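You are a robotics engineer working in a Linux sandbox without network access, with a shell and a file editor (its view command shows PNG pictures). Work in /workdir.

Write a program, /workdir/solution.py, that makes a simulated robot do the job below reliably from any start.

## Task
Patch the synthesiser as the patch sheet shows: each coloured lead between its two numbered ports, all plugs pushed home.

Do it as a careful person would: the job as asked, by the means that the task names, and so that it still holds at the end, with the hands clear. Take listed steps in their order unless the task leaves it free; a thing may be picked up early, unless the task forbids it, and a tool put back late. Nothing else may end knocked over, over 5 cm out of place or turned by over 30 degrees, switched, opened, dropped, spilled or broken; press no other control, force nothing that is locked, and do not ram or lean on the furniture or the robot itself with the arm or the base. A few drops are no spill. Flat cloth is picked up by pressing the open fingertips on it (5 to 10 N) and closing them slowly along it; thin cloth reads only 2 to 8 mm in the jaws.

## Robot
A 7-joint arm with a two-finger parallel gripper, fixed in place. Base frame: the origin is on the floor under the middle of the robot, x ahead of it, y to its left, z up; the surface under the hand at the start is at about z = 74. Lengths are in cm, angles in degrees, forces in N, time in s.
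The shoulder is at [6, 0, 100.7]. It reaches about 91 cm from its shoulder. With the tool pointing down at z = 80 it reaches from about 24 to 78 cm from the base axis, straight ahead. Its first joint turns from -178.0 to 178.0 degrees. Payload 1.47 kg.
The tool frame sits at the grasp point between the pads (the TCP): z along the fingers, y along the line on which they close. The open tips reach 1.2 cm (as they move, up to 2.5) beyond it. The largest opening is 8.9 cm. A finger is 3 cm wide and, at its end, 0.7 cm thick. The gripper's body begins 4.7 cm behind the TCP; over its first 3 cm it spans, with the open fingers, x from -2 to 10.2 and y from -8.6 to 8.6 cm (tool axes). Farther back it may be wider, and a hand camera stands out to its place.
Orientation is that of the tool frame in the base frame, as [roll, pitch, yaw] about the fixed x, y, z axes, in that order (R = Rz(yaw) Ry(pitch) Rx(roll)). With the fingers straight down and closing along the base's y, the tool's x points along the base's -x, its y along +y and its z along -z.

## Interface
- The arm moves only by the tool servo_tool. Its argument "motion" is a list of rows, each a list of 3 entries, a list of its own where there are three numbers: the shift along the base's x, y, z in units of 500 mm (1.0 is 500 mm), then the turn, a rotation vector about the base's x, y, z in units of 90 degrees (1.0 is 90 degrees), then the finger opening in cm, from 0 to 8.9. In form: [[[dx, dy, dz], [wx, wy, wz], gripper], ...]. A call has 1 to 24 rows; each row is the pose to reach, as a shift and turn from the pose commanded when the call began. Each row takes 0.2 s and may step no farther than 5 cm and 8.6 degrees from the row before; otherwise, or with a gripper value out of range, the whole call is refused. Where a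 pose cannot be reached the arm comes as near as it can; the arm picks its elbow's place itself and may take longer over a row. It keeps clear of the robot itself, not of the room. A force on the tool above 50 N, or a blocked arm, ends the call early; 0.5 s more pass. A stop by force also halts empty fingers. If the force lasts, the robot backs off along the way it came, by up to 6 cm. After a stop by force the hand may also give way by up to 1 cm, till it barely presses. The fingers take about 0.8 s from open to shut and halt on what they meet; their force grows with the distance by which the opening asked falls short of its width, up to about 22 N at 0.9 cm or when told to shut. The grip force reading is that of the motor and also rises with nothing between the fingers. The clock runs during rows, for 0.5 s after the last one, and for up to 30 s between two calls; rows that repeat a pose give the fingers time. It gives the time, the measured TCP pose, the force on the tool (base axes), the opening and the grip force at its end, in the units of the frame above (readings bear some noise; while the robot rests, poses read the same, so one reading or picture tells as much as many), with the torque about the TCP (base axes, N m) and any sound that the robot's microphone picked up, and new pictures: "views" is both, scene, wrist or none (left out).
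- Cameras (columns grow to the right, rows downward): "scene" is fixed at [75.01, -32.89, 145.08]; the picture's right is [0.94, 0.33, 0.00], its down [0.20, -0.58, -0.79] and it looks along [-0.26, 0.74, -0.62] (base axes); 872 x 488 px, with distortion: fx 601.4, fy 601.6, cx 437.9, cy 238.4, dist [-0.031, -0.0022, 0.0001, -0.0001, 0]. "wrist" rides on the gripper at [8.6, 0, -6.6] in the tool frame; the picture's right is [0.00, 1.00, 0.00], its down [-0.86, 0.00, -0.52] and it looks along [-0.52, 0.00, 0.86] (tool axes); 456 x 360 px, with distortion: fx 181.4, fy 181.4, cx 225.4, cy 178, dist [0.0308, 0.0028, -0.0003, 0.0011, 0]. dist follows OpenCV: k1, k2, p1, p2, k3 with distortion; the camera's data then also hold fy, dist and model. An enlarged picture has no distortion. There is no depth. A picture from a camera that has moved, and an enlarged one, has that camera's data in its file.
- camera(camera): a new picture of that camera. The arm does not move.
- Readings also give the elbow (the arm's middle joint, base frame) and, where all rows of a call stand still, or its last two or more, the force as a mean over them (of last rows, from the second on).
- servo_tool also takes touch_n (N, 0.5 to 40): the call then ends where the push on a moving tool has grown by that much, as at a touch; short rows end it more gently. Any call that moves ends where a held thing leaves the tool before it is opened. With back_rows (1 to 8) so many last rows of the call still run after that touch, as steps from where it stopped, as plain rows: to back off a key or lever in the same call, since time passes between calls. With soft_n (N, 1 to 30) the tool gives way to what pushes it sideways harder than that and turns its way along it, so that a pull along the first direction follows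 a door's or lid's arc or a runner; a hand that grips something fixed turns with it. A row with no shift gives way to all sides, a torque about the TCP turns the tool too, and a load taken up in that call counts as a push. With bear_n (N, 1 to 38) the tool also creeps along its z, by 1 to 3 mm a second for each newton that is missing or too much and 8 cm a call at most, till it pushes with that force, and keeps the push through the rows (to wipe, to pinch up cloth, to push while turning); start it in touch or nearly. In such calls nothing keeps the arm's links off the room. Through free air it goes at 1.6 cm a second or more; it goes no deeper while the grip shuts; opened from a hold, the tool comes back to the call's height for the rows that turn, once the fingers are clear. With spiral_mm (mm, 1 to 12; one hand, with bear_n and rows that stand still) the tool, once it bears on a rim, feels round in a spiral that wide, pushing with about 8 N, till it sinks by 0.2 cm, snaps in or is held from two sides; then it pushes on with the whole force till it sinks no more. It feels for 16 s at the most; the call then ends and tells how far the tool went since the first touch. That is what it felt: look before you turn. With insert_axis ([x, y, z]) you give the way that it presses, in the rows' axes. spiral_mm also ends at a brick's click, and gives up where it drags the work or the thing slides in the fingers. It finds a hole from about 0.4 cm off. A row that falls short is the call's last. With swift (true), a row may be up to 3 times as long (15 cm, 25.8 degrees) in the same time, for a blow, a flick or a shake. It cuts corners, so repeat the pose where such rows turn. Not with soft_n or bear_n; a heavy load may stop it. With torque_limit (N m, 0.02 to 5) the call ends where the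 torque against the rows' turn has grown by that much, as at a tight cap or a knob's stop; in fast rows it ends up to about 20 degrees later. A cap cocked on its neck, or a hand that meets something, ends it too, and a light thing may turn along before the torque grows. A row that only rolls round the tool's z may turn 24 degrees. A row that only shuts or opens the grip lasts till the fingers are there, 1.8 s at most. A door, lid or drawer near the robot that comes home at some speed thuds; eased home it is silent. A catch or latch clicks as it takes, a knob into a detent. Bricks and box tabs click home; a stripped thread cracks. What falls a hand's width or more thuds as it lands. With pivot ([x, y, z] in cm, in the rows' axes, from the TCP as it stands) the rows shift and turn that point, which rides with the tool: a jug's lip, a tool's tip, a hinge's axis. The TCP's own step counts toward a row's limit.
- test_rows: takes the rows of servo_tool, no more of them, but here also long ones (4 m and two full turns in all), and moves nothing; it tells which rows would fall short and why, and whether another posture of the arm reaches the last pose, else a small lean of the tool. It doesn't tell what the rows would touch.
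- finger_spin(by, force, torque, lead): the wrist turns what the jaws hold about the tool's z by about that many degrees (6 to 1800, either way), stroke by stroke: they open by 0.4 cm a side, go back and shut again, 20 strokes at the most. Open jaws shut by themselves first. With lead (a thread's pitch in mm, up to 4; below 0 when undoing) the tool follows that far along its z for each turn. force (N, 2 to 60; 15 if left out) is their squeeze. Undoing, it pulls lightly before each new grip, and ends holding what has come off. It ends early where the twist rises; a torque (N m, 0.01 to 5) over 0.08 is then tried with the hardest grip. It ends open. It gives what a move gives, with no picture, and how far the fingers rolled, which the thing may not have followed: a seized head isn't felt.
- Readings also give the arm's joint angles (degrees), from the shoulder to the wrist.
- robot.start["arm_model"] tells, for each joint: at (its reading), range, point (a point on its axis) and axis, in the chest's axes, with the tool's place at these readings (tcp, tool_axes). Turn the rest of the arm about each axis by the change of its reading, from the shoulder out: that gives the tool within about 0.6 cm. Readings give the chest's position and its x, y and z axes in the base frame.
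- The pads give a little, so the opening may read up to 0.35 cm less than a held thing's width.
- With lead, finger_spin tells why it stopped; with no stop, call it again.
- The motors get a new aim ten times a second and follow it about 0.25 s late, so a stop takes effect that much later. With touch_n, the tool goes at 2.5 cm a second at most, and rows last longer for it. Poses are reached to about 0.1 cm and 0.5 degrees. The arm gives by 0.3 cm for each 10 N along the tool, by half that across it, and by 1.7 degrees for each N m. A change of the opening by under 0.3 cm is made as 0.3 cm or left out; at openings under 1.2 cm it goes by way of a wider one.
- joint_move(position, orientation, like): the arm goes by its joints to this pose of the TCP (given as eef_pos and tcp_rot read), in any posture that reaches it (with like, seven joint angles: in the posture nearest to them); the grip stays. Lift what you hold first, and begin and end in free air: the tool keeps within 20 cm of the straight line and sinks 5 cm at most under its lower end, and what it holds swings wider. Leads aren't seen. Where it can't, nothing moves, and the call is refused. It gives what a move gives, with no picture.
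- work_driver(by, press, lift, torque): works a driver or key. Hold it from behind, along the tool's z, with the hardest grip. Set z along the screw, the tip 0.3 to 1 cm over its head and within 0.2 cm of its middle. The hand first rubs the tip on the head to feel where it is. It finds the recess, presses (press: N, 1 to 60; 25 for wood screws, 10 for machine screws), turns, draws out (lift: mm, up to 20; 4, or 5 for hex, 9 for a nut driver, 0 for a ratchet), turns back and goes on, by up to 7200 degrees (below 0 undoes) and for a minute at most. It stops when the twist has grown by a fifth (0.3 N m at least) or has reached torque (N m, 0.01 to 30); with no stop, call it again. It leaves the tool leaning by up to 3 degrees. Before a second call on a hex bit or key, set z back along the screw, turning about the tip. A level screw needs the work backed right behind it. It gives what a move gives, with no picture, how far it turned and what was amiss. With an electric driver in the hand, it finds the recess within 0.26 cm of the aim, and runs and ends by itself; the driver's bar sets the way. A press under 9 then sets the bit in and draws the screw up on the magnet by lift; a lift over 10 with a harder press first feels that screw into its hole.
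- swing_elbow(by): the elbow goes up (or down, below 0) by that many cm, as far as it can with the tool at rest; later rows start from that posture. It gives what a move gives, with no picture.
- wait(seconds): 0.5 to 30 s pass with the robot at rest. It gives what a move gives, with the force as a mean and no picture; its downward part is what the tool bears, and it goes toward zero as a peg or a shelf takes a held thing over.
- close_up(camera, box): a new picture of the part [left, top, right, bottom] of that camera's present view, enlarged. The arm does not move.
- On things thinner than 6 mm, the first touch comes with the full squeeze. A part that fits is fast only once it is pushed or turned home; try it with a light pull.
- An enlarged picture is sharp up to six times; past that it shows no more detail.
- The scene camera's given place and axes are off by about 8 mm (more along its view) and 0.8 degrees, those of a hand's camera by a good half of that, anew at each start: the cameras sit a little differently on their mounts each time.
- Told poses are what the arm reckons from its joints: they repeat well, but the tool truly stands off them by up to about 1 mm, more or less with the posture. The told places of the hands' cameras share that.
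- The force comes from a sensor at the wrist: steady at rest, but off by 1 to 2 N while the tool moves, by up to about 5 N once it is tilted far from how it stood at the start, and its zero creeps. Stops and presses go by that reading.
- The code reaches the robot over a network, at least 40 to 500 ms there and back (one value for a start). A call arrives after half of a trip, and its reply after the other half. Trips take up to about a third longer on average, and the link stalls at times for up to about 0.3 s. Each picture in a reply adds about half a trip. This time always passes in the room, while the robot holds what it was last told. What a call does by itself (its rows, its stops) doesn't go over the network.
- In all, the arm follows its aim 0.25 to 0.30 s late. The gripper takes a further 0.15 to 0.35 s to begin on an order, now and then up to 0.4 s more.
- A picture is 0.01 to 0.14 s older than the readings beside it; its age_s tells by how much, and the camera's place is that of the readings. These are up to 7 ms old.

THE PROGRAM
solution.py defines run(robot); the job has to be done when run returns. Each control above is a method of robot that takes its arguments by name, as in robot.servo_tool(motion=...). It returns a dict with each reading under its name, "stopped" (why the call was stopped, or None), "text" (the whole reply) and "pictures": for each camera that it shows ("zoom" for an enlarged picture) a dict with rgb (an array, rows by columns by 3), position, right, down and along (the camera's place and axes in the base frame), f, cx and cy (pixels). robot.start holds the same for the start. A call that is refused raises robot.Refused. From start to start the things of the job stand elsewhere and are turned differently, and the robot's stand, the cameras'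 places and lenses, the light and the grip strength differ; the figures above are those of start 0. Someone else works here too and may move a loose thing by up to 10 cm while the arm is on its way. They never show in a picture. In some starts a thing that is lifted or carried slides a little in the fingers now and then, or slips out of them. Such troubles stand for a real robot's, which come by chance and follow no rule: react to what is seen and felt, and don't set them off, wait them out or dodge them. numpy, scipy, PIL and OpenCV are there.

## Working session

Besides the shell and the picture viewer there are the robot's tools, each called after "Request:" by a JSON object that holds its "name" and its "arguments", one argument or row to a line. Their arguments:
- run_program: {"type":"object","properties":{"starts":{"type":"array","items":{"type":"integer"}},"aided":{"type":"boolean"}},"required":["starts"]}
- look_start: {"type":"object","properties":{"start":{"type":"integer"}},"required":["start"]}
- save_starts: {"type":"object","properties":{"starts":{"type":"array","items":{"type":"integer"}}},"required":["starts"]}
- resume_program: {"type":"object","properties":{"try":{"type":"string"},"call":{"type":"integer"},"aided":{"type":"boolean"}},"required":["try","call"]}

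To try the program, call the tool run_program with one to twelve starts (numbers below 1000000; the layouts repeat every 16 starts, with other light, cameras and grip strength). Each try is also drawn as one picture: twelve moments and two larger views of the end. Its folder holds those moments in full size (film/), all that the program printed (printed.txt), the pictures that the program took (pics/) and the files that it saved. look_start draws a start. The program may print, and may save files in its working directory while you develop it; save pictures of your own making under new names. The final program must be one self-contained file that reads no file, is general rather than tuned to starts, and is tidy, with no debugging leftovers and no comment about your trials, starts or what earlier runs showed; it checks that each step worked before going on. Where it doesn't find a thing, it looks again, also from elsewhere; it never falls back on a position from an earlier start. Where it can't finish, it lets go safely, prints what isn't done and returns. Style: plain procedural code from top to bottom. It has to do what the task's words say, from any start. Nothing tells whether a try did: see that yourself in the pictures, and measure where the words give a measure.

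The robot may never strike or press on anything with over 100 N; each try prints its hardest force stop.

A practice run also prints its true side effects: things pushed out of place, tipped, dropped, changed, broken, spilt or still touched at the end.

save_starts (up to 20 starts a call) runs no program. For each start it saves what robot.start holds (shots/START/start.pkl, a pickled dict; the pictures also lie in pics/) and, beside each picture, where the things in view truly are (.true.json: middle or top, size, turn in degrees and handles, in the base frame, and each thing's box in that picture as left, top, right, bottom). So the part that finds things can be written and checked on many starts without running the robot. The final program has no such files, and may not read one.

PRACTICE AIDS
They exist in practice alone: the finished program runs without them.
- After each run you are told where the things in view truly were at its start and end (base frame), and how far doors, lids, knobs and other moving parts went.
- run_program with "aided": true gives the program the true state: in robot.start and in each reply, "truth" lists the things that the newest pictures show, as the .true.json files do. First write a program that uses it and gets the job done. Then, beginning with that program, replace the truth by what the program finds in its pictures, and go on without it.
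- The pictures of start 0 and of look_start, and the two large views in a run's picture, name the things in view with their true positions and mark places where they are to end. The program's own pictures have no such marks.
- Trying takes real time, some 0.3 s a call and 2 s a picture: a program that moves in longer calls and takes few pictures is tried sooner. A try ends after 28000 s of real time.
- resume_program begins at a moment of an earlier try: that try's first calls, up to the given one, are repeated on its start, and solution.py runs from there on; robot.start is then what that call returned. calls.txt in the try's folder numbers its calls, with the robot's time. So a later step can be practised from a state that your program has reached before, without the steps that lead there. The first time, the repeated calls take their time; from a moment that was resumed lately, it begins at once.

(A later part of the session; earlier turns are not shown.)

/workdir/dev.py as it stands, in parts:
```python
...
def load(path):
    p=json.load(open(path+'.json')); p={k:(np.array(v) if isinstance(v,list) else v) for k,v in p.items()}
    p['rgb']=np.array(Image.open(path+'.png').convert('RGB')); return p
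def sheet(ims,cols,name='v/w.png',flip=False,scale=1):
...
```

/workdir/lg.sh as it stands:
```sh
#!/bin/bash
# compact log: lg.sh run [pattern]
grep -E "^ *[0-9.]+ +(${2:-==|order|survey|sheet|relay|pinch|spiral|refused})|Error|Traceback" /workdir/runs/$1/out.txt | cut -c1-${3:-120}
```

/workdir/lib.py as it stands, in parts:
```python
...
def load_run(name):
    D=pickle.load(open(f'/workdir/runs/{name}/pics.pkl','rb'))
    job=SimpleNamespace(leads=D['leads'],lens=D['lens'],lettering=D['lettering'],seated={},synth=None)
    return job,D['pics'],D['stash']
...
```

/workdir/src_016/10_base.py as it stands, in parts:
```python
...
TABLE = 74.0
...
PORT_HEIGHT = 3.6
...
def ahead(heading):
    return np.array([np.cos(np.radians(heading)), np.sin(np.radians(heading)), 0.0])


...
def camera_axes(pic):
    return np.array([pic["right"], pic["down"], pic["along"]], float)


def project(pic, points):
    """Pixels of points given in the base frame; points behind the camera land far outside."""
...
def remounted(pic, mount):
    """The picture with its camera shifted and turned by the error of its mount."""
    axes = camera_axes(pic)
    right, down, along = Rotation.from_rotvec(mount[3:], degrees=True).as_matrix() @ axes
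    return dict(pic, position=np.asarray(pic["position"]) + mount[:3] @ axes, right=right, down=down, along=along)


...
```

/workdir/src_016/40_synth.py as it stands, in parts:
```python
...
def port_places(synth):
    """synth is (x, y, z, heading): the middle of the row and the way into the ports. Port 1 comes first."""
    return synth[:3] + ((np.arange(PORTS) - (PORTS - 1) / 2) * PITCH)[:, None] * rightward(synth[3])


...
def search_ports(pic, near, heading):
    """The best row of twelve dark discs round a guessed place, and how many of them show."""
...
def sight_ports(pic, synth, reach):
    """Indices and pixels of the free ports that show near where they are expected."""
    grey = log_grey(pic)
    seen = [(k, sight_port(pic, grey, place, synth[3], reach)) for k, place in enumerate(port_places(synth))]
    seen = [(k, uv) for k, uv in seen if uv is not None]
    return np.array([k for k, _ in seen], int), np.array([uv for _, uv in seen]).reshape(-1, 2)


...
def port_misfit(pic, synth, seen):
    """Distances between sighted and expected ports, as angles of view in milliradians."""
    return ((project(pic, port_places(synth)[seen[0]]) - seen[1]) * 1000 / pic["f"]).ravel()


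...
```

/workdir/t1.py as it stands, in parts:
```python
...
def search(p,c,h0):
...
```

```bash
cd /workdir
./lg.sh 016_start161 'board|survey0?|sheet|order|==|close|nose|refit|depth|width|grip|track' 170 | head -60; ./lg.sh 016_start161 '==' | cut -d' ' -f4- | sed 's/^[a-z]* [a-z0-9]* //;' | awk '{$1="";print}' | sort | uniq -c | sort -rn | head -20
```

```text
   0.0 board [52.38, 11.62, 74.4] 48.00
  19.5 survey0 [59.59, 28.73, 78.04, 43.85]
  19.5 survey [61.2, 31.02, 81.65, 43.14] [0.19, 1.26, 1.22, 8.74, -1.01, -0.33] 49 3.17
  30.8 board [51.38, 10.62, 74.4] 48.00
  46.1 survey0 [58.36, 30.82, 77.84, 43.19]
  46.1 survey [60.38, 28.65, 77.83, 43.25] [-0.48, 0.07, 0.4, 1.71, -0.01, 0.21] 81 1.50
  58.2 sheet {((1, 4), (3, 7), (5, 11), (6, 8), (9, 10)): 7}
  64.7 track [-0.03, -0.3, 0.06] 0.96
  64.7 order [blue pink white purple orange] {'blue': 2, 'orange': 2, 'purple': 2, 'pink': 2, 'white': 2}
  76.1 close blue 5 [[1.29 1.00] [1.26 1.00] [0.94 0.99] [0.89 0.99] [0.65 1.00] [0.63 0.49]] | t 5.9 s 9.1 z 74.70 h 2 p 3 | t 9.6 s 9.0 z 74.73 h 2 p 3
  96.5 depth -0.46 entry [0.0, 0.0, 0.0]
  99.1 == blue 5 no clean grip
 101.0 track [0.0, 0.0, 0.02] 0.94
 101.0 order [blue pink white purple orange] {'blue': 2, 'orange': 2, 'purple': 2, 'pink': 2, 'white': 2}
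 111.9 close blue 5 [[1.28 1.00] [1.25 1.00] [0.90 0.99] [0.84 0.99] [0.65 1.00] [0.63 0.49]] | t 5.9 s 9.1 z 74.67 h 2 p 3 | t 9.6 s 9.0 z 74.71 h 2 p 3
 132.2 depth -0.56 entry [0.0, 0.0, 0.0]
 134.8 == blue 5 no clean grip
 136.7 track [-0.01, 0.01, 0.04] 0.94
 136.7 order [blue pink white purple orange] {'blue': 2, 'orange': 2, 'purple': 2, 'pink': 2, 'white': 2}
 147.5 close blue 5 [[1.28 1.00] [1.27 1.00] [0.93 0.99] [0.84 0.99] [0.66 1.00] [0.64 0.93]] | t 5.9 s 9.1 z 74.64 h 3 p 3 | t 9.6 s 9.0 z 74.66 h 2 p 3
 176.0 depth -0.08 entry [0.0, 0.0, 0.0]
 178.0 width 0.00
 190.4 depth -0.34 entry [0.0, 0.0, 0.0]
 192.2 width 0.00
 204.5 depth -0.36 entry [0.0, 0.0, 0.0]
 206.3 width 0.00
 218.2 depth -0.71 entry [0.0, 0.0, 0.0]
 220.8 == blue 5 no clean grip
 222.7 track [0.01, -0.02, 0.04] 0.93
 222.7 order [blue pink white purple orange] {'blue': 2, 'orange': 2, 'purple': 2, 'pink': 2, 'white': 2}
 233.2 close blue 5 [[1.29 1.00] [1.29 1.00] [0.91 0.99] [0.89 0.99]] | t 9.6 s 9.0 z 74.69 h 2 p 3 | t 5.7 s 9.0 z 74.66 h -1 p 2
 256.5 depth -0.19 entry [0.0, 0.0, 0.0]
 258.5 width 0.00
 271.1 depth -0.20 entry [0.0, 0.0, 0.0]
 273.2 width 0.00
 285.4 depth -0.37 entry [0.0, 0.0, 0.0]
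 287.2 width 0.00
 299.3 depth -0.73 entry [0.0, 0.0, 0.0]
 301.9 == blue 5 no clean grip
 303.8 track [-0.03, -0.03, -0.02] 0.92
 303.8 order [blue pink white purple orange] {'blue': 2, 'orange': 2, 'purple': 2, 'pink': 2, 'white': 2}
 314.6 close blue 5 [[1.28 1.00] [1.28 1.00] [0.91 0.99] [0.90 0.99] [0.63 0.49]] | t 9.6 s 8.9 z 74.70 h 1 p 2 | t 4.5 s 8.9 z 74.69 h 4 p 2
 341.4 depth 0.04 entry [0.0, 0.0, 0.0]
 343.2 width 0.00
 356.2 depth -0.01 entry [0.0, 0.0, 0.0]
 358.0 width 0.00
 370.7 depth -0.20 entry [0.0, 0.0, 0.0]
 372.5 width 0.00
 384.6 depth -0.67 entry [0.0, 0.0, 0.0]
 387.4 == blue 5 no clean grip
 389.3 track [0.03, 0.01, -0.01] 0.93
 389.3 order [blue pink white purple orange] {'blue': 2, 'orange': 2, 'purple': 2, 'pink': 2, 'white': 2}
 399.6 close blue 5 [[1.28 1.00] [1.18 1.00] [0.91 0.99] [0.91 0.99] [0.66 0.47]] | t 9.6 s 8.9 z 74.68 h 1 p 2 | t 3.8 s 8.9 z 74.66 h 5 p 2
 426.4 depth 0.08 entry [0.0, 0.0, 0.0]
 428.2 width 0.00
 441.3 depth -0.11 entry [0.0, 0.0, 0.0]
 443.1 width 0.00
 455.9 depth -0.30 entry [0.0, 0.0, 0.0]
 457.9 width 0.00
 470.0 depth -0.75 entry [0.0, 0.0, 0.0]
     78  no clean grip
     11  clean grip
      9  drawn clear
      1  laid aside
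      1  blue 5 no clean grip
```

View /workdir/runs/016_start161/film.png

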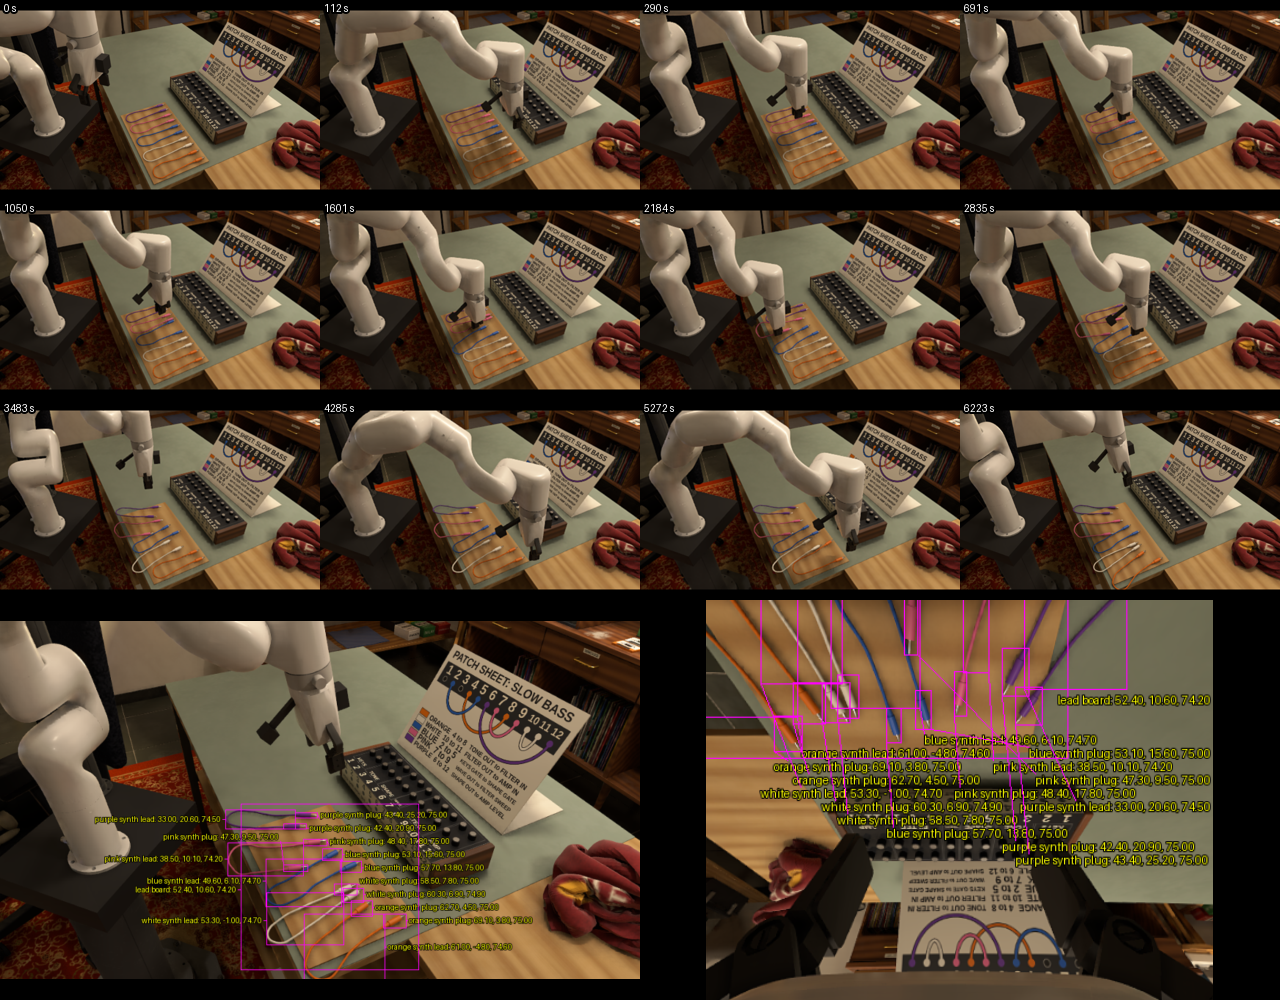

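```bash
cd /workdir && for r in $(ls runs | grep -E '^01[3-6]'); do grep -E "^ *[0-9.]+ +survey " runs/$r/out.txt | sed "s/^/${r#*_start} /" | cut -c1-130; done; grep -n -E "pic [0-9]+ |survey|board" runs/016_start161/out.txt | head -30; sed -n 1,22p runs/016_start161/out.txt | cut -c1-150
```

```text
18   22.2 survey [58.75, 36.31, 77.56, 44.82] [-0.15, -0.19, -0.44, 0.21, -0.23, 0.03] 86 0.62
20   12.7 survey [50.25, 35.9, 77.59, 35.33] [0.44, -0.21, -0.71, 0.31, -0.48, 0.54] 66 0.57
21   19.2 survey [58.79, 25.06, 77.65, 50.98] [-0.18, -0.01, 0.32, -0.2, -0.16, -0.41] 86 0.64
22   17.3 survey [60.74, 41.09, 77.71, 36.98] [0.37, -0.17, -0.03, 0.05, 0.07, 0.36] 74 0.69
23   21.0 survey [62.53, 31.49, 77.59, 43.5] [-0.04, -0.26, 0.23, -0.12, -0.43, -0.01] 87 0.70
25   18.9 survey [59.94, 35.4, 77.61, 60.3] [0.68, -0.13, 0.13, 0.28, 0.32, 0.17] 88 0.63
27   18.6 survey [60.59, 27.88, 77.62, 31.67] [0.26, -0.11, -0.09, 0.55, 0.48, 0.25] 86 0.87
28   20.3 survey [58.7, 34.68, 77.61, 43.38] [-0.02, -0.0, -0.78, -0.27, 0.1, -0.44] 88 0.57
29   23.3 survey [57.49, 32.38, 77.48, 51.29] [-0.21, 0.65, 0.36, 0.35, -0.55, -0.36] 83 0.78
30   25.8 survey [64.3, 27.19, 77.64, 37.12] [0.34, 0.29, 0.12, 0.65, -0.58, -0.08] 77 0.66
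33   19.8 survey [59.73, 28.4, 77.53, 43.29] [0.13, -0.44, -0.04, -0.18, 0.12, -0.22] 87 0.63
47   17.5 survey [49.48, 50.36, 77.58, 1.36] [0.25, 0.15, -0.88, -0.15, -0.31, 0.26] 84 0.65
17   26.7 survey [59.8, 28.54, 77.7, 43.34] [-0.2, 0.09, 0.44, 0.34, 0.11, 0.37] 86 0.66
26   19.3 survey [67.84, 18.72, 77.63, -36.24] [-0.39, -0.01, -0.82, -0.26, 0.09, -0.34] 85 0.55
30   25.6 survey [62.42, 29.67, 77.63, 37.1] [0.36, 0.31, 0.12, 0.59, -0.57, -0.1] 83 0.61
47   17.4 survey [49.49, 50.38, 77.59, 1.34] [0.28, 0.17, -0.87, -0.16, -0.29, 0.25] 85 0.65
26   19.6 survey [67.83, 18.72, 77.62, -36.23] [-0.4, -0.03, -0.82, -0.26, 0.08, -0.34] 85 0.64
30   25.5 survey [62.41, 29.67, 77.64, 37.11] [0.36, 0.3, 0.12, 0.61, -0.57, -0.09] 83 0.69
42   24.0 survey [67.64, 18.68, 77.64, -36.35] [-0.19, -0.33, -0.16, 0.12, 0.29, 0.29] 87 0.58
46   22.4 survey [62.45, 29.77, 77.54, 37.09] [-0.14, 0.24, -0.82, 0.11, -0.1, 0.47] 86 0.63
160   19.9 survey [62.71, 38.39, 77.63, 45.32] [-0.19, 0.19, 0.23, 0.22, 0.08, 0.01] 85 0.56
161   19.5 survey [61.2, 31.02, 81.65, 43.14] [0.19, 1.26, 1.22, 8.74, -1.01, -0.33] 49 3.17
161   46.1 survey [60.38, 28.65, 77.83, 43.25] [-0.48, 0.07, 0.4, 1.71, -0.01, 0.21] 81 1.50
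162   14.3 survey [58.77, 36.13, 77.49, 44.68] [0.23, -0.09, -0.17, -0.56, -0.47, 0.47] 88 0.68
163   23.7 survey [21.62, 60.7, 77.62, 88.61] [-0.04, 0.14, 0.6, 0.49, -0.09, -0.36] 86 0.62
164   18.0 survey [50.25, 35.83, 77.6, 35.35] [-0.19, -0.07, -0.35, -0.42, 0.21, 0.07] 68 0.58
165   19.3 survey [58.67, 25.29, 77.59, 51.06] [-0.15, 0.32, 0.26, -0.23, -0.45, 0.14] 87 0.57
166   20.7 survey [60.58, 41.15, 77.45, 36.6] [-0.45, 0.23, 0.05, 0.05, 0.25, -0.01] 86 0.66
167   23.1 survey [62.6, 31.33, 77.43, 43.22] [-0.07, -0.51, -0.81, -0.38, 0.02, -0.08] 87 0.81
168   20.1 survey [52.17, -20.06, 77.39, 11.27] [-0.02, 0.11, 0.02, 0.28, 0.32, -0.49] 83 0.66
169   23.6 survey [59.95, 35.63, 77.51, 60.16] [0.37, -0.11, 0.83, -0.33, 0.21, -0.53] 86 0.68
171   18.2 survey [60.56, 27.7, 77.59, 31.59] [-0.38, -0.14, -0.38, -0.1, 0.06, 0.21] 87 0.59
175   13.9 survey [49.68, 50.28, 77.56, 1.56] [-0.49, -0.51, 0.8, 0.07, 0.26, -0.36] 87 0.56
1:   0.0 board [52.38, 11.62, 74.4] 48.00
4:   8.1    pic 0 survey_synth
6:  11.5    pic 1 survey_synth
7:  11.5    pic 2 survey_synth
9:  14.4    pic 3 survey_synth
10:  14.4    pic 4 survey_synth
12:  16.9    pic 5 survey_synth
13:  16.9    pic 6 survey_synth
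15:  19.5    pic 7 survey_synth
16:  19.5    pic 8 survey_synth
17:  19.5 survey0 [59.59, 28.73, 78.04, 43.85]
18:  19.5 survey [61.2, 31.02, 81.65, 43.14] [0.19, 1.26, 1.22, 8.74, -1.01, -0.33] 49 3.17
22:  30.8    pic 9 find_work
23:  30.8 board [51.38, 10.62, 74.4] 48.00
26:  34.4    pic 10 survey_synth
28:  37.7    pic 11 survey_synth
29:  37.7    pic 12 survey_synth
31:  41.0    pic 13 survey_synth
32:  41.0    pic 14 survey_synth
34:  43.6    pic 15 survey_synth
35:  43.6    pic 16 survey_synth
37:  46.1    pic 17 survey_synth
38:  46.1    pic 18 survey_synth
39:  46.1 survey0 [58.36, 30.82, 77.84, 43.19]
40:  46.1 survey [60.38, 28.65, 77.83, 43.25] [-0.48, 0.07, 0.4, 1.71, -0.01, 0.21] 81 1.50
43:  58.2    pic 19 read_sheet
44:  58.2    pic 20 read_sheet
49:  64.7    pic 21 overview
53:  72.3    pic 22 close_looks
55:  74.2    pic 23 close_looks
   0.0 board [52.38, 11.62, 74.4] 48.00
   6.5    . #1 [55.01, 14.61, 96.36] [-179.8, 25.0, -132.1] [0.1, 0.2, 0.3] 8.89 j [-3 -4 16 129 26 36 126]
   8.1    . #2 [55.1, 14.61, 90.9] [-179.9, 24.8, -131.6] [0.1, -0.3, 0.2] 8.89 j [-2 1 16 133 29 28 121]
   8.1    pic 0 survey_synth
  11.5    . #5 [51.12, 20.98, 91.12] [179.5, 48.0, -138.2] [0.1, 0.1, 0.3] 8.89 j [6 -3 21 140 110 13 61]
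  11.5    pic 1 survey_synth
  11.5    pic 2 survey_synth
  14.4    . #9 [50.84, 27.43, 85.18] [-167.1, 19.6, -133.8] [0.4, 0.0, 0.2] 8.89 j [73 13 -40 135 -4 14 175]
  14.4    pic 3 survey_synth
  14.4    pic 4 survey_synth
  16.9    . #13 [58.79, 18.54, 85.11] [169.3, 20.0, -119.8] [0.2, 0.1, 0.2] 8.89 j [27 23 -16 110 39 49 104]
  16.9    pic 5 survey_synth
  16.9    pic 6 survey_synth
  19.5    . #17 [51.94, 21.63, 84.11] [-179.9, -0.2, -138.0] [0.4, 0.2, -0.3] 8.89 j [50 18 -26 118 10 46 156]
  19.5    pic 7 survey_synth
  19.5    pic 8 survey_synth
  19.5 survey0 [59.59, 28.73, 78.04, 43.85]
  19.5 survey [61.2, 31.02, 81.65, 43.14] [0.19, 1.26, 1.22, 8.74, -1.01, -0.33] 49 3.17
  28.1    . #20 [51.88, 21.68, 93.98] [-179.8, -0.2, -137.9] [0.0, -0.1, -0.1] 8.89 j [51 10 -27 111 5 61 160]
  29.8    . #21 [42.34, 20.98, 105.4] [-179.9, 0.0, -135.0] [0.8, 0.4, 0.2] 8.89 j [8 -12 20 115 4 77 161]
  30.8    . #22 [42.37, 20.96, 105.39] [180.0, 0.1, -135.0] [0.3, -0.1, -0.2] 8.89 j [8 -12 19 115 4 77 161]
  30.8    pic 9 find_work
```

```bash
cd /workdir && cat dev.py; cat > t41.py <<'EOF'
from lib import *
job,P,S=load_run('016_start161')
ims=[]
for i,e in enumerate(P[:20]):
    print(i,e['by'],e['clock'],e['pos'],e['rot'],e['pic'].get('age_s'),e['pic']['f'])
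for i in range(0,19):
    im=P[i]['pic']['rgb'][::-1,::-1].copy(); cv2.putText(im,str(i),(5,30),0,1,(0,255,0),2); ims.append(im)
dev.sheet(ims,5,scale=0.62)
EOF
python3 t41.py
```

```text
import pickle, json, numpy as np, cv2
from PIL import Image
from scipy.spatial.transform import Rotation as Rot
def axes(p): return np.array([p['right'],p['down'],p['along']],float)
def proj(p,X):
    X=np.asarray(X,float)
    q=(X-np.asarray(p['position']))@axes(p).T
    x=q[...,0]/q[...,2]; y=q[...,1]/q[...,2]
    if p.get('dist') is not None:
        k1,k2,p1,p2,k3=p['dist']; r2=x*x+y*y
        s=1+r2*(k1+r2*(k2+r2*k3))
        x,y=x*s+2*p1*x*y+p2*(r2+2*x*x), y*s+p1*(r2+2*y*y)+2*p2*x*y
    return np.stack([p['cx']+p['f']*x,p['cy']+p.get('fy',p['f'])*y],-1)
def ray(p,uv):
    uv=np.asarray(uv,float).reshape(-1,1,2)
    K=np.array([[p['f'],0,p['cx']],[0,p.get('fy',p['f']),p['cy']],[0,0,1]])
    n=cv2.undistortPoints(uv,K,np.asarray(p['dist'],float) if p.get('dist') is not None else None).reshape(-1,2)
    d=np.c_[n,np.ones(len(n))]@axes(p)
    return d/np.linalg.norm(d,axis=1,keepdims=True)
def tri(ps,uvs):
    A=np.zeros((3,3));b=np.zeros(3)
    for p,uv in zip(ps,uvs):
        d=ray(p,uv)[0]; M=np.eye(3)-np.outer(d,d); A+=M;b+=M@p['position']
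    return np.linalg.solve(A,b)
def onz(p,uv,z):
    d=ray(p,uv); return np.asarray(p['position'])+d*((z-p['position'][2])/d[:,2])[:,None]
def load(path):
    p=json.load(open(path+'.json')); p={k:(np.array(v) if isinstance(v,list) else v) for k,v in p.items()}
    p['rgb']=np.array(Image.open(path+'.png').convert('RGB')); return p
def sheet(ims,cols,name='v/w.png',flip=False,scale=1):
    ims=[np.ascontiguousarray(i[::-1,::-1] if flip else i) for i in ims]
    ims=[cv2.cvtColor(i,cv2.COLOR_GRAY2RGB) if i.ndim==2 else i for i in ims]
    h=max(i.shape[0] for i in ims); w=max(i.shape[1] for i in ims)
    rows=-(-len(ims)//cols); out=np.zeros((rows*h,cols*w,3),np.uint8)
    for k,i in enumerate(ims): out[k//cols*h:k//cols*h+i.shape[0],k%cols*w:k%cols*w+i.shape[1]]=i
    if scale!=1: out=cv2.resize(out,None,fx=scale,fy=scale,interpolation=cv2.INTER_AREA if scale<1 else cv2.INTER_CUBIC)
    Image.fromarray(out).save(name)
0 survey_synth 8.1 [55.1, 14.61, 90.9] [-179.9, 24.8, -131.6] 0.048 181.4
1 survey_synth 11.5 [51.12, 20.98, 91.12] [179.5, 48.0, -138.2] 0.037 181.4
2 survey_synth 11.5 [51.12, 20.98, 91.12] [179.5, 48.0, -138.2] 0.033 367.4
3 survey_synth 14.4 [50.84, 27.43, 85.18] [-167.1, 19.6, -133.8] 0.017 181.4
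4 survey_synth 14.4 [50.84, 27.43, 85.18] [-167.1, 19.6, -133.8] 0.037 365.4
5 survey_synth 16.9 [58.79, 18.54, 85.11] [169.3, 20.0, -119.8] 0.026 181.4
6 survey_synth 16.9 [58.79, 18.54, 85.11] [169.3, 20.0, -119.8] 0.022 365.9
7 survey_synth 19.5 [51.94, 21.63, 84.11] [-179.9, -0.2, -138.0] 0.024 181.4
8 survey_synth 19.5 [51.94, 21.63, 84.11] [-179.9, -0.2, -138.0] 0.021 367.3
9 find_work 30.8 [42.37, 20.96, 105.39] [180.0, 0.1, -135.0] 0.025 181.4
10 survey_synth 34.4 [54.0, 13.58, 90.93] [-179.9, 24.9, -132.3] 0.03 181.4
11 survey_synth 37.7 [48.96, 22.94, 91.43] [-179.8, 48.2, -137.9] 0.039 181.4
12 survey_synth 37.7 [48.96, 22.94, 91.43] [-179.8, 48.2, -137.9] 0.025 367.6
13 survey_synth 41.0 [48.65, 29.19, 85.5] [-167.5, 19.5, -133.8] 0.032 181.4
14 survey_synth 41.0 [48.65, 29.19, 85.5] [-167.5, 19.5, -133.8] 0.018 365.6
15 survey_synth 43.6 [56.63, 20.36, 85.52] [169.6, 19.6, -119.5] 0.03 181.4
16 survey_synth 43.6 [56.63, 20.36, 85.52] [169.6, 19.6, -119.5] 0.05 365.9
17 survey_synth 46.1 [49.69, 23.47, 84.53] [-179.9, 0.4, -137.9] 0.029 181.4
18 survey_synth 46.1 [49.69, 23.47, 84.53] [-179.9, 0.4, -137.9] 0.025 367.3
19 read_sheet 58.2 [50.94, 19.69, 98.82] [179.8, 54.8, -137.0] 0.03 181.4
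```

```bash
cd /workdir && cat > t42.py <<'EOF'
from lib import *
job,P,S=load_run('016_start161')
ims=[]
for ids,near,h in ((range(0,9),np.array([52.38,11.62,74.4]),48.),(range(10,19),np.array([51.38,10.62,74.4]),48.)):
    pics=[P[i]['pic'] for i in ids]
    s0,c=search_ports(pics[0],near+19*ahead(h),h); print('search',s0,c)
    x=np.r_[s0,np.zeros(6)]
    for reach in (1.0,0.6,0.4,0.4,0.4):
        seen=[sight_ports(remounted(p,x[4:]),x[:4],reach) for p in pics]
        mis=lambda v:np.concatenate([port_misfit(remounted(p,v[4:]),v[:4],s) for p,s in zip(pics,seen)]+[v[4:]*3,[(v[2]-TABLE-PORT_HEIGHT)*2]])
        f=least_squares(mis,x,loss='soft_l1',f_scale=1.5); x=f.x
        print(reach,x,[len(s[0]) for s in seen],[round(float(np.median(np.abs(port_misfit(remounted(p,x[4:]),x[:4],s)))),1) if len(s[0]) else None for p,s in zip(pics,seen)])
    for p,s in list(zip(pics,seen))[:5]:
        im=p['rgb'].copy()
        for u in project(p,port_places(s0)).astype(int): cv2.circle(im,tuple(map(int,u)),1,(255,0,0),-1)
        for u in s[1].astype(int): cv2.circle(im,tuple(map(int,u)),1,(0,255,0),-1)
        ims.append(im[::-1,::-1])
dev.sheet([ims[i] for i in (0,1,2,5,6,7)],3,scale=1.0)
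EOF
python3 t42.py
```

```text
search [59.35 28.39 77.12 42.  ] 11
1.0 [59.59 28.74 78.05 43.86  0.26  1.02 -0.11 -0.02 -0.1   0.59] [12, 12, 8, 12, 8, 11, 9, 7, 5] [2.3, 0.8, 2.1, 1.5, 0.9, 1.3, 0.6, 1.6, 2.4]
0.6 [59.59 28.73 78.04 43.85  0.26  1.02 -0.11 -0.03 -0.09  0.58] [12, 12, 9, 12, 8, 11, 9, 7, 5] [2.3, 0.7, 2.0, 1.4, 0.9, 1.3, 0.6, 1.5, 2.4]
0.4 [59.59 28.73 78.04 43.85  0.26  1.02 -0.11 -0.03 -0.09  0.58] [12, 12, 9, 12, 8, 11, 9, 7, 5] [2.3, 0.7, 2.0, 1.4, 0.9, 1.3, 0.6, 1.5, 2.4]
0.4 [59.59 28.73 78.04 43.85  0.26  1.02 -0.11 -0.03 -0.09  0.58] [12, 12, 9, 12, 8, 11, 9, 7, 5] [2.3, 0.7, 2.0, 1.4, 0.9, 1.3, 0.6, 1.5, 2.4]
0.4 [59.59 28.73 78.04 43.85  0.26  1.02 -0.11 -0.03 -0.09  0.58] [12, 12, 9, 12, 8, 11, 9, 7, 5] [2.3, 0.7, 2.0, 1.4, 0.9, 1.3, 0.6, 1.5, 2.4]
search [57.14 30.22 77.5  42.  ] 11
1.0 [58.35 30.77 77.82 43.19 -0.65 -0.02  0.43  1.83 -0.05  0.19] [11, 11, 8, 10, 8, 10, 8, 6, 5] [2.1, 1.6, 0.5, 1.2, 0.8, 3.1, 4.3, 1.5, 1.0]
0.6 [58.36 30.77 77.82 43.24 -0.64 -0.02  0.42  1.85 -0.01  0.21] [11, 11, 9, 11, 9, 10, 8, 6, 5] [2.1, 1.6, 0.6, 1.1, 0.8, 3.1, 4.3, 1.4, 1.0]
0.4 [58.36 30.82 77.84 43.19 -0.62 -0.    0.41  1.9  -0.03  0.17] [11, 11, 9, 11, 9, 9, 5, 6, 5] [2.0, 1.5, 0.8, 1.2, 0.8, 2.9, 4.1, 1.3, 1.5]
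0.4 [58.36 30.82 77.84 43.19 -0.62 -0.    0.41  1.9  -0.03  0.17] [11, 11, 9, 11, 9, 9, 5, 6, 5] [2.0, 1.5, 0.8, 1.2, 0.8, 2.9, 4.1, 1.3, 1.5]
0.4 [58.36 30.82 77.84 43.19 -0.62 -0.    0.41  1.9  -0.03  0.17] [11, 11, 9, 11, 9, 9, 5, 6, 5] [2.0, 1.5, 0.8, 1.2, 0.8, 2.9, 4.1, 1.3, 1.5]
```

View /workdir/v/w.png

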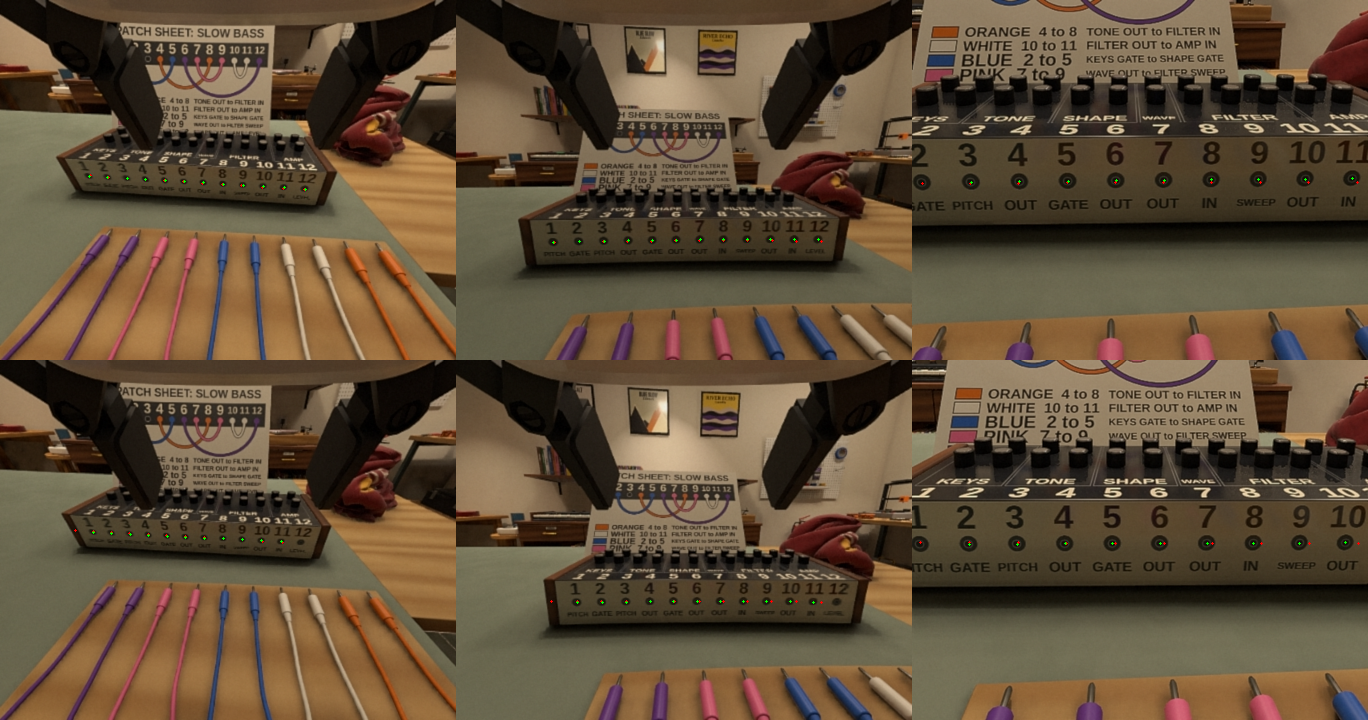

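```bash
cd /workdir && cat > t43.py <<'EOF'
from lib import *
for run,ids in (('016_start161',list(range(0,9))+list(range(10,19))),('014_start17',range(0,9))):
    job,P,S=load_run(run)
    true=np.array([59.77,28.47,77.6,43.3])
    print(run,job.lens['f'],job.lens.get('dist'),job.lens['position'],job.lens['along'])
    for i in ids:
        e=P[i]; p=e['pic']; R=Rotation.from_euler('xyz',e['rot'],degrees=True)
        pos=R.inv().apply(np.array(p['position'])-e['pos'])
        A=R.inv().apply(camera_axes(p)); B=camera_axes(job.lens)
        rv=Rotation.from_matrix(A@B.T).as_rotvec(degrees=True)
        s=sight_ports(p,true,1.2); m=port_misfit(p,true,s).reshape(-1,2)
        k=s[0]-5.5
        fu,fv=np.polyfit(k,m[:,0],1),np.polyfit(k,m[:,1],1)
        print(i,pos,rv,len(k),'u %.1f %.2f v %.1f %.2f'%(fu[1],fu[0],fv[1],fv[0]),'res %.1f %.1f'%(np.std(m[:,0]-np.polyval(fu,k)),np.std(m[:,1]-np.polyval(fv,k))))
EOF
python3 t43.py; sed -n 1,12p runs/014_start17/out.txt | cut -c1-150; python3 - <<'EOF'
import pickle
P=pickle.load(open('/workdir/runs/016_start161/pics.pkl','rb'))['pics']
print({k:v for k,v in P[1]['pic'].items() if k!='rgb'})
EOF
```

```text
016_start161 181.4 [ 0.03  0.   -0.    0.    0.  ] [ 8.65  0.07 -6.59] [-0.52 -0.    0.86]
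0 [ 8.6   0.03 -6.57] [-0.03 -0.14 -0.03] 12 u -4.0 0.28 v 20.7 0.85 res 0.6 0.3
1 [ 8.63  0.07 -6.55] [-0.08 -0.04  0.  ] 12 u -6.8 0.14 v 22.8 0.64 res 0.8 0.2
2 [ 8.63  0.07 -6.55] [-0.09 -0.04  0.  ] 8 u -7.5 0.10 v 21.0 0.64 res 0.4 0.0
3 [ 8.62  0.09 -6.58] [-0.11 -0.05 -0.01] 12 u 6.2 1.14 v 31.3 -0.60 res 0.5 0.5
4 [ 8.62  0.09 -6.58] [-0.1  -0.05 -0.02] 8 u 5.2 1.03 v 29.1 -0.56 res 0.2 0.1
5 [ 8.61  0.03 -6.57] [-0.11 -0.14 -0.04] 11 u -0.9 -0.19 v 29.1 2.34 res 1.2 1.5
6 [ 8.6   0.02 -6.57] [-0.11 -0.14 -0.03] 9 u -1.2 0.10 v 26.9 2.06 res 0.6 0.8
7 [ 8.6   0.04 -6.6 ] [-0.09 -0.05  0.04] 7 u 4.9 0.36 v 30.1 0.20 res 0.3 0.3
8 [ 8.59  0.04 -6.59] [-0.09 -0.05  0.04] 5 u 4.0 0.50 v 28.1 0.23 res 0.1 0.0
10 [ 8.61  0.03 -6.58] [-0.06 -0.09 -0.05] 12 u -3.6 0.40 v 18.5 0.84 res 0.6 0.3
11 [ 8.64  0.03 -6.56] [-0.09 -0.08 -0.  ] 12 u -6.5 -0.04 v 22.3 0.71 res 0.7 0.2
12 [ 8.64  0.03 -6.56] [-0.1  -0.08 -0.01] 9 u -7.3 -0.04 v 20.5 0.68 res 0.4 0.1
13 [ 8.62  0.08 -6.6 ] [-0.09 -0.11 -0.05] 12 u -8.2 0.87 v 12.8 0.88 res 2.3 0.4
14 [ 8.62  0.08 -6.6 ] [-0.08 -0.11 -0.05] 9 u -8.4 0.99 v 11.0 0.94 res 1.1 0.3
15 [ 8.61  0.02 -6.56] [-0.05 -0.11 -0.08] 11 u -2.4 0.59 v 0.7 0.93 res 0.5 0.6
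16 [ 8.62  0.02 -6.55] [-0.06 -0.1  -0.08] 8 u -3.1 0.74 v -1.1 0.78 res 0.2 0.2
17 [ 8.57  0.04 -6.59] [-0.13 -0.11  0.02] 7 u -3.5 1.47 v 5.3 0.93 res 0.8 0.1
18 [ 8.57  0.04 -6.59] [-0.13 -0.11  0.02] 5 u -4.2 2.08 v 3.6 0.88 res 0.2 0.0
014_start17 181.4 [ 0.03  0.   -0.    0.    0.  ] [ 8.55  0.03 -6.6 ] [-0.52  0.    0.86]
0 [ 8.59 -0.06 -6.55] [-0.   -0.05 -0.09] 12 u -12.5 1.68 v 4.8 0.70 res 0.3 0.2
1 [ 8.6  -0.03 -6.53] [ 0.03  0.03 -0.13] 12 u -14.2 2.54 v 11.8 0.78 res 0.7 0.3
2 [ 8.59 -0.03 -6.52] [ 0.04  0.03 -0.13] 8 u -14.8 2.34 v 9.9 0.75 res 0.2 0.1
3 [ 8.55 -0.   -6.57] [ 0.02  0.06 -0.06] 11 u -9.5 3.05 v 4.2 1.35 res 1.8 0.5
4 [ 8.55 -0.   -6.57] [ 0.02  0.06 -0.06] 9 u -9.7 2.77 v 2.5 1.29 res 1.0 0.2
5 [ 8.59 -0.07 -6.58] [ 0.1   0.   -0.08] 12 u -9.4 2.11 v 2.7 0.89 res 2.4 0.7
6 [ 8.59 -0.07 -6.58] [ 0.1   0.   -0.08] 10 u -11.5 1.57 v 0.9 0.71 res 1.1 0.3
7 [ 8.53 -0.03 -6.6 ] [-0.01  0.04 -0.08] 7 u -10.0 3.07 v -3.3 1.01 res 1.2 0.4
8 [ 8.53 -0.03 -6.6 ] [-0.01  0.04 -0.08] 5 u -10.3 3.03 v -4.8 0.91 res 0.0 0.0
   0.0 board [51.38, 10.62, 74.4] 48.00
   6.3    . #1 [54.09, 13.61, 96.39] [180.0, 25.0, -132.1] [0.8, 0.0, 0.4] 8.88 j [-8 -6 20 131 28 38 124]
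   8.3    . #2 [54.02, 13.62, 90.91] [-179.9, 25.0, -132.1] [1.0, -0.1, 0.2] 8.88 j [-7 -1 20 135 31 28 120]
   8.3    pic 0 survey_synth
  13.0    . #5 [51.41, 20.57, 91.74] [-179.9, 48.1, -135.6] [1.6, -0.2, 0.6] 8.88 j [2 -4 23 141 103 15 65]
  13.0    pic 1 survey_synth
  13.0    pic 2 survey_synth
  17.7    . #9 [50.84, 26.93, 85.67] [-167.4, 19.6, -131.9] [1.1, 0.0, 0.2] 8.88 j [64 10 -32 135 -8 14 175]
  17.7    pic 3 survey_synth
  17.7    pic 4 survey_synth
  22.2    . #13 [59.15, 18.38, 85.68] [169.3, 19.5, -117.7] [0.0, 0.2, 0.4] 8.88 j [24 23 -14 108 36 51 104]
  22.2    pic 5 survey_synth
{'position': array([43.18, 13.9 , 89.09]), 'right': array([-0.671 ,  0.7415,  0.0049]), 'down': array([0.1442, 0.124 , 0.9818]), 'along': array([ 0.7274,  0.6594, -0.1901]), 'f': 181.4, 'cx': 225.4, 'cy': 178.0, 'fy': 181.4, 'dist': array([ 0.0308,  0.0028, -0.0003,  0.0011,  0.    ]), 'model': 'radial', 'age_s': 0.037}
```

```bash
cd /workdir && sed -n 20,50p runs/016_start161/out.txt | cut -c1-150; cat > t44.py <<'EOF'
from lib import *
job,P,S=load_run('016_start161')
true=np.array([59.77,28.47,77.6,43.3])
n=0
for i,e in enumerate(P[:260]):
    if e['by'] not in ('overview','read_sheet','find_work') and i>32: continue
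    p=e['pic']; s=sight_ports(p,true,1.2)
    if len(s[0])<4: continue
    m=port_misfit(p,true,s).reshape(-1,2); k=s[0]-5.5
    fu,fv=np.polyfit(k,m[:,0],1),np.polyfit(k,m[:,1],1)
    if i>18: print(i,e['by'],e['clock'],e['pos'],e['rot'],len(k),'u %.1f %.2f v %.1f %.2f'%(fu[1],fu[0],fv[1],fv[0]))
EOF
python3 t44.py | head -40
```

```text
  29.8    . #21 [42.34, 20.98, 105.4] [-179.9, 0.0, -135.0] [0.8, 0.4, 0.2] 8.89 j [8 -12 20 115 4 77 161]
  30.8    . #22 [42.37, 20.96, 105.39] [180.0, 0.1, -135.0] [0.3, -0.1, -0.2] 8.89 j [8 -12 19 115 4 77 161]
  30.8    pic 9 find_work
  30.8 board [51.38, 10.62, 74.4] 48.00
  32.8    . #24 [54.06, 13.61, 96.42] [179.8, 24.9, -131.8] [0.1, 0.1, 0.2] 8.89 j [-12 -6 23 131 29 38 123]
  34.4    . #25 [54.0, 13.58, 90.93] [-179.9, 24.9, -132.3] [0.2, 0.0, 0.1] 8.89 j [-11 -1 24 135 31 28 120]
  34.4    pic 10 survey_synth
  37.7    . #28 [48.96, 22.94, 91.43] [-179.8, 48.2, -137.9] [-0.1, 0.0, 0.2] 8.89 j [3 -6 29 141 116 10 59]
  37.7    pic 11 survey_synth
  37.7    pic 12 survey_synth
  41.0    . #32 [48.65, 29.19, 85.5] [-167.5, 19.5, -133.8] [-0.2, 0.0, 0.1] 8.89 j [-66 -40 103 131 59 30 133]
  41.0    pic 13 survey_synth
  41.0    pic 14 survey_synth
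  43.6    . #36 [56.63, 20.36, 85.52] [169.6, 19.6, -119.5] [0.1, -0.2, 0.1] 8.89 j [-113 -34 120 112 61 62 94]
  43.6    pic 15 survey_synth
  43.6    pic 16 survey_synth
  46.1    . #40 [49.69, 23.47, 84.53] [-179.9, 0.4, -137.9] [0.3, 0.0, -0.3] 8.89 j [-86 -40 106 118 46 58 134]
  46.1    pic 17 survey_synth
  46.1    pic 18 survey_synth
  46.1 survey0 [58.36, 30.82, 77.84, 43.19]
  46.1 survey [60.38, 28.65, 77.83, 43.25] [-0.48, 0.07, 0.4, 1.71, -0.01, 0.21] 81 1.50
  55.5    . #43 [49.65, 23.5, 86.47] [180.0, 0.2, -137.9] [0.3, -0.1, -0.2] 8.89 j [-84 -39 103 117 44 61 136]
  58.2    . #45 [50.94, 19.69, 98.82] [179.8, 54.8, -137.0] [0.5, -0.1, 0.5] 8.89 j [-32 -26 50 145 102 34 77]
  58.2    pic 19 read_sheet
  58.2    pic 20 read_sheet
  58.2 sheet {((1, 4), (3, 7), (5, 11), (6, 8), (9, 10)): 7}
  61.1    . #49 [50.19, 19.06, 97.84] [179.9, 10.3, -136.7] [0.2, -0.2, -0.1] 8.89 j [-61 -23 75 122 32 59 136]
  63.5    . #50 [50.16, 19.01, 97.81] [179.7, 10.0, -137.0] [0.1, -0.3, -0.1] 8.89 j [16 -5 6 123 6 53 156]
  64.7    . #52 [50.23, 19.15, 97.8] [-179.8, 9.9, -136.4] [0.2, -0.4, 0.0] 8.89 j [16 -5 6 123 5 53 156]
  64.7    pic 21 overview
  64.7 track [-0.03, -0.3, 0.06] 0.96
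19 read_sheet 58.2 [50.94, 19.69, 98.82] [179.8, 54.8, -137.0] 12 u -11.8 -0.13 v 17.5 0.55
21 overview 64.7 [50.23, 19.15, 97.8] [-179.8, 9.9, -136.4] 9 u 0.9 0.14 v 20.5 0.27
23 close_looks 74.2 [53.2, 13.24, 86.53] [-180.0, 4.0, -141.8] 6 u -0.0 0.17 v 22.9 0.41
25 overview 101.0 [50.26, 18.72, 97.76] [-179.9, 9.7, -136.7] 11 u 0.2 0.21 v 19.7 0.38
27 close_looks 110.0 [53.24, 13.24, 86.55] [-179.9, 3.8, -141.9] 6 u 1.0 0.13 v 23.2 0.35
29 overview 136.7 [50.17, 18.71, 97.85] [179.9, 10.2, -136.8] 8 u 0.1 0.28 v 20.7 0.36
31 close_looks 145.6 [53.19, 13.23, 86.54] [-179.8, 3.9, -141.6] 6 u -0.3 0.28 v 22.5 0.42
36 overview 222.7 [50.18, 18.78, 97.82] [-179.9, 9.9, -136.6] 9 u 0.4 0.21 v 20.8 0.44
43 overview 303.8 [50.17, 18.79, 97.89] [-180.0, 9.7, -136.5] 6 u 0.5 0.21 v 21.2 0.27
50 overview 389.3 [50.12, 18.76, 97.84] [180.0, 9.8, -136.8] 10 u 1.1 0.27 v 20.5 0.29
57 overview 474.6 [50.14, 18.74, 97.77] [-180.0, 9.9, -136.6] 8 u 2.1 0.21 v 20.7 0.18
64 overview 561.0 [50.17, 18.74, 97.86] [-179.8, 10.0, -136.4] 9 u 1.6 0.18 v 20.8 0.37
71 overview 646.4 [50.21, 18.77, 97.84] [179.7, 9.9, -136.9] 8 u 1.3 0.12 v 21.0 0.34
78 overview 730.1 [50.09, 18.77, 97.83] [-179.8, 9.8, -136.7] 8 u 1.7 0.25 v 20.5 0.24
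85 overview 816.9 [50.23, 18.67, 97.82] [179.9, 10.4, -136.5] 10 u 1.3 0.12 v 20.7 0.28
92 overview 902.9 [50.26, 18.74, 97.81] [-180.0, 9.9, -136.9] 8 u 1.5 0.24 v 21.1 0.22
99 overview 992.0 [50.26, 18.63, 97.87] [179.8, 10.3, -136.9] 9 u 1.9 0.24 v 21.3 0.28
106 overview 1079.5 [50.19, 18.67, 97.78] [179.9, 10.1, -136.6] 9 u 1.4 0.28 v 21.2 0.38
114 overview 1168.7 [50.22, 18.69, 97.91] [179.8, 9.9, -136.9] 12 u 1.2 0.15 v 20.7 0.27
121 overview 1255.3 [50.16, 18.72, 97.78] [-179.6, 9.8, -136.2] 8 u 0.5 0.24 v 20.4 0.27
128 overview 1320.8 [50.22, 18.81, 97.89] [179.7, 10.1, -136.3] 8 u 1.3 0.19 v 21.5 0.36
132 overview 1353.1 [50.27, 18.74, 97.83] [179.7, 9.7, -136.4] 7 u 0.8 0.21 v 20.8 0.35
136 overview 1386.0 [50.18, 18.79, 97.78] [-179.9, 9.9, -136.6] 8 u 0.6 0.27 v 21.1 0.36
143 overview 1441.4 [50.18, 18.72, 97.82] [180.0, 9.7, -136.5] 9 u 1.0 0.23 v 20.4 0.32
150 overview 1497.5 [50.23, 18.73, 97.81] [179.9, 9.8, -136.5] 7 u 0.9 0.30 v 21.0 0.45
154 overview 1533.0 [50.18, 18.72, 97.82] [-179.9, 10.1, -136.4] 8 u 0.9 0.27 v 21.4 0.38
161 overview 1617.0 [50.2, 18.72, 97.8] [-179.9, 10.0, -136.4] 10 u 1.4 0.19 v 21.0 0.36
169 overview 1705.3 [50.26, 18.69, 97.81] [-179.9, 10.1, -136.6] 7 u 1.3 0.16 v 21.4 0.20
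177 overview 1793.9 [50.17, 18.71, 97.83] [-180.0, 10.0, -136.6] 7 u 1.6 0.30 v 21.7 0.32
184 overview 1877.7 [50.19, 18.76, 97.77] [180.0, 9.8, -136.9] 8 u 1.2 0.29 v 20.7 0.30
191 overview 1943.5 [50.21, 18.69, 97.8] [-180.0, 9.6, -136.4] 10 u 1.1 0.16 v 19.8 0.26
195 overview 1976.7 [50.18, 18.69, 97.78] [-180.0, 9.8, -136.9] 12 u 1.9 0.20 v 20.6 0.27
202 overview 2044.7 [50.23, 18.73, 97.84] [180.0, 10.3, -137.0] 7 u 2.2 0.13 v 21.6 0.24
209 overview 2111.6 [50.26, 18.71, 97.83] [-179.9, 9.6, -136.7] 12 u 0.9 0.19 v 20.5 0.27
213 overview 2143.3 [50.17, 18.7, 97.85] [-180.0, 10.1, -136.9] 6 u 1.0 0.14 v 21.9 0.27
220 overview 2190.3 [50.22, 18.7, 97.75] [180.0, 10.0, -136.7] 10 u 1.0 0.17 v 20.5 0.39
224 overview 2225.5 [50.22, 18.79, 97.87] [-179.9, 10.0, -136.6] 6 u -0.1 0.07 v 21.2 0.18
231 overview 2267.9 [50.16, 18.81, 97.75] [179.9, 9.8, -136.4] 8 u 1.1 0.18 v 20.7 0.34
238 overview 2309.9 [50.2, 18.8, 97.85] [179.9, 9.9, -136.3] 10 u 1.3 0.19 v 20.4 0.41
245 overview 2355.5 [50.23, 18.8, 97.85] [179.7, 9.8, -136.4] 8 u 1.6 0.22 v 20.6 0.23
```

```bash
cd /workdir && cat > kin.py <<'EOF'
from lib import *
import re
AM=pickle.load(open('shots/0/start.pkl','rb'))['arm_model']
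def joints_of(run):
    J={}; j=None
    for l in open(f'runs/{run}/out.txt'):
        m=re.search(r' j \[([^\]]*)\]',l)
        if m: j=np.array(m[1].split(),float)
        m=re.search(r'pic (\d+) ',l)
        if m: J[int(m[1])]=j
    return J
def axes_at(q):
    R=Rotation.identity(); t=np.zeros(3); out=[]
    for jt,a in zip(AM['joints'],q):
        p=R.apply(jt['point'])+t; ax=R.apply(jt['axis']); out.append((p+[0,0,100.7],ax))
        Q=Rotation.from_rotvec(ax*(a-jt['at']),degrees=True)
        t=Q.apply(t-p)+p; R=Q*R
    return out,R.apply(AM['tcp'])+t+[0,0,100.7]
EOF
python3 -c "
from kin import *
print(AM)
"
```

```text
{'at': [72.59, -2.25, 1.13, 96.5, 0.02, 85.71, -106.36], 'range': [[-175.0, 175.0], [-116.0, 118.0], [-175.0, 175.0], [-3.0, 181.0], [-175.0, 175.0], [-95.0, 178.0], [-175.0, 175.0]], 'point': [[6.0, 0.0, 0.0], [6.0, 0.0, 0.0], [5.66, -1.1, 29.28], [7.13, 3.94, 29.48], [16.86, 37.28, 34.67], [16.86, 37.28, 34.67], [18.99, 44.58, 24.97]], 'axis': [[0.0, 0.0, 1.0], [-0.9542, 0.2991, 0.0], [-0.0117, -0.0374, 0.9992], [-0.9599, 0.2802, -0.0008], [0.2795, 0.9573, -0.0743], [-0.9599, 0.2803, -0.0004], [0.0006, 0.0004, -1.0]], 'slides': [False, False, False, False, False, False, False], 'tcp': [19.0, 44.59, 9.99], 'tool_axes': [[-1.0, -0.0016, -0.0006], [-0.0016, 1.0, 0.0004], [0.0006, 0.0004, -1.0]]}
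```

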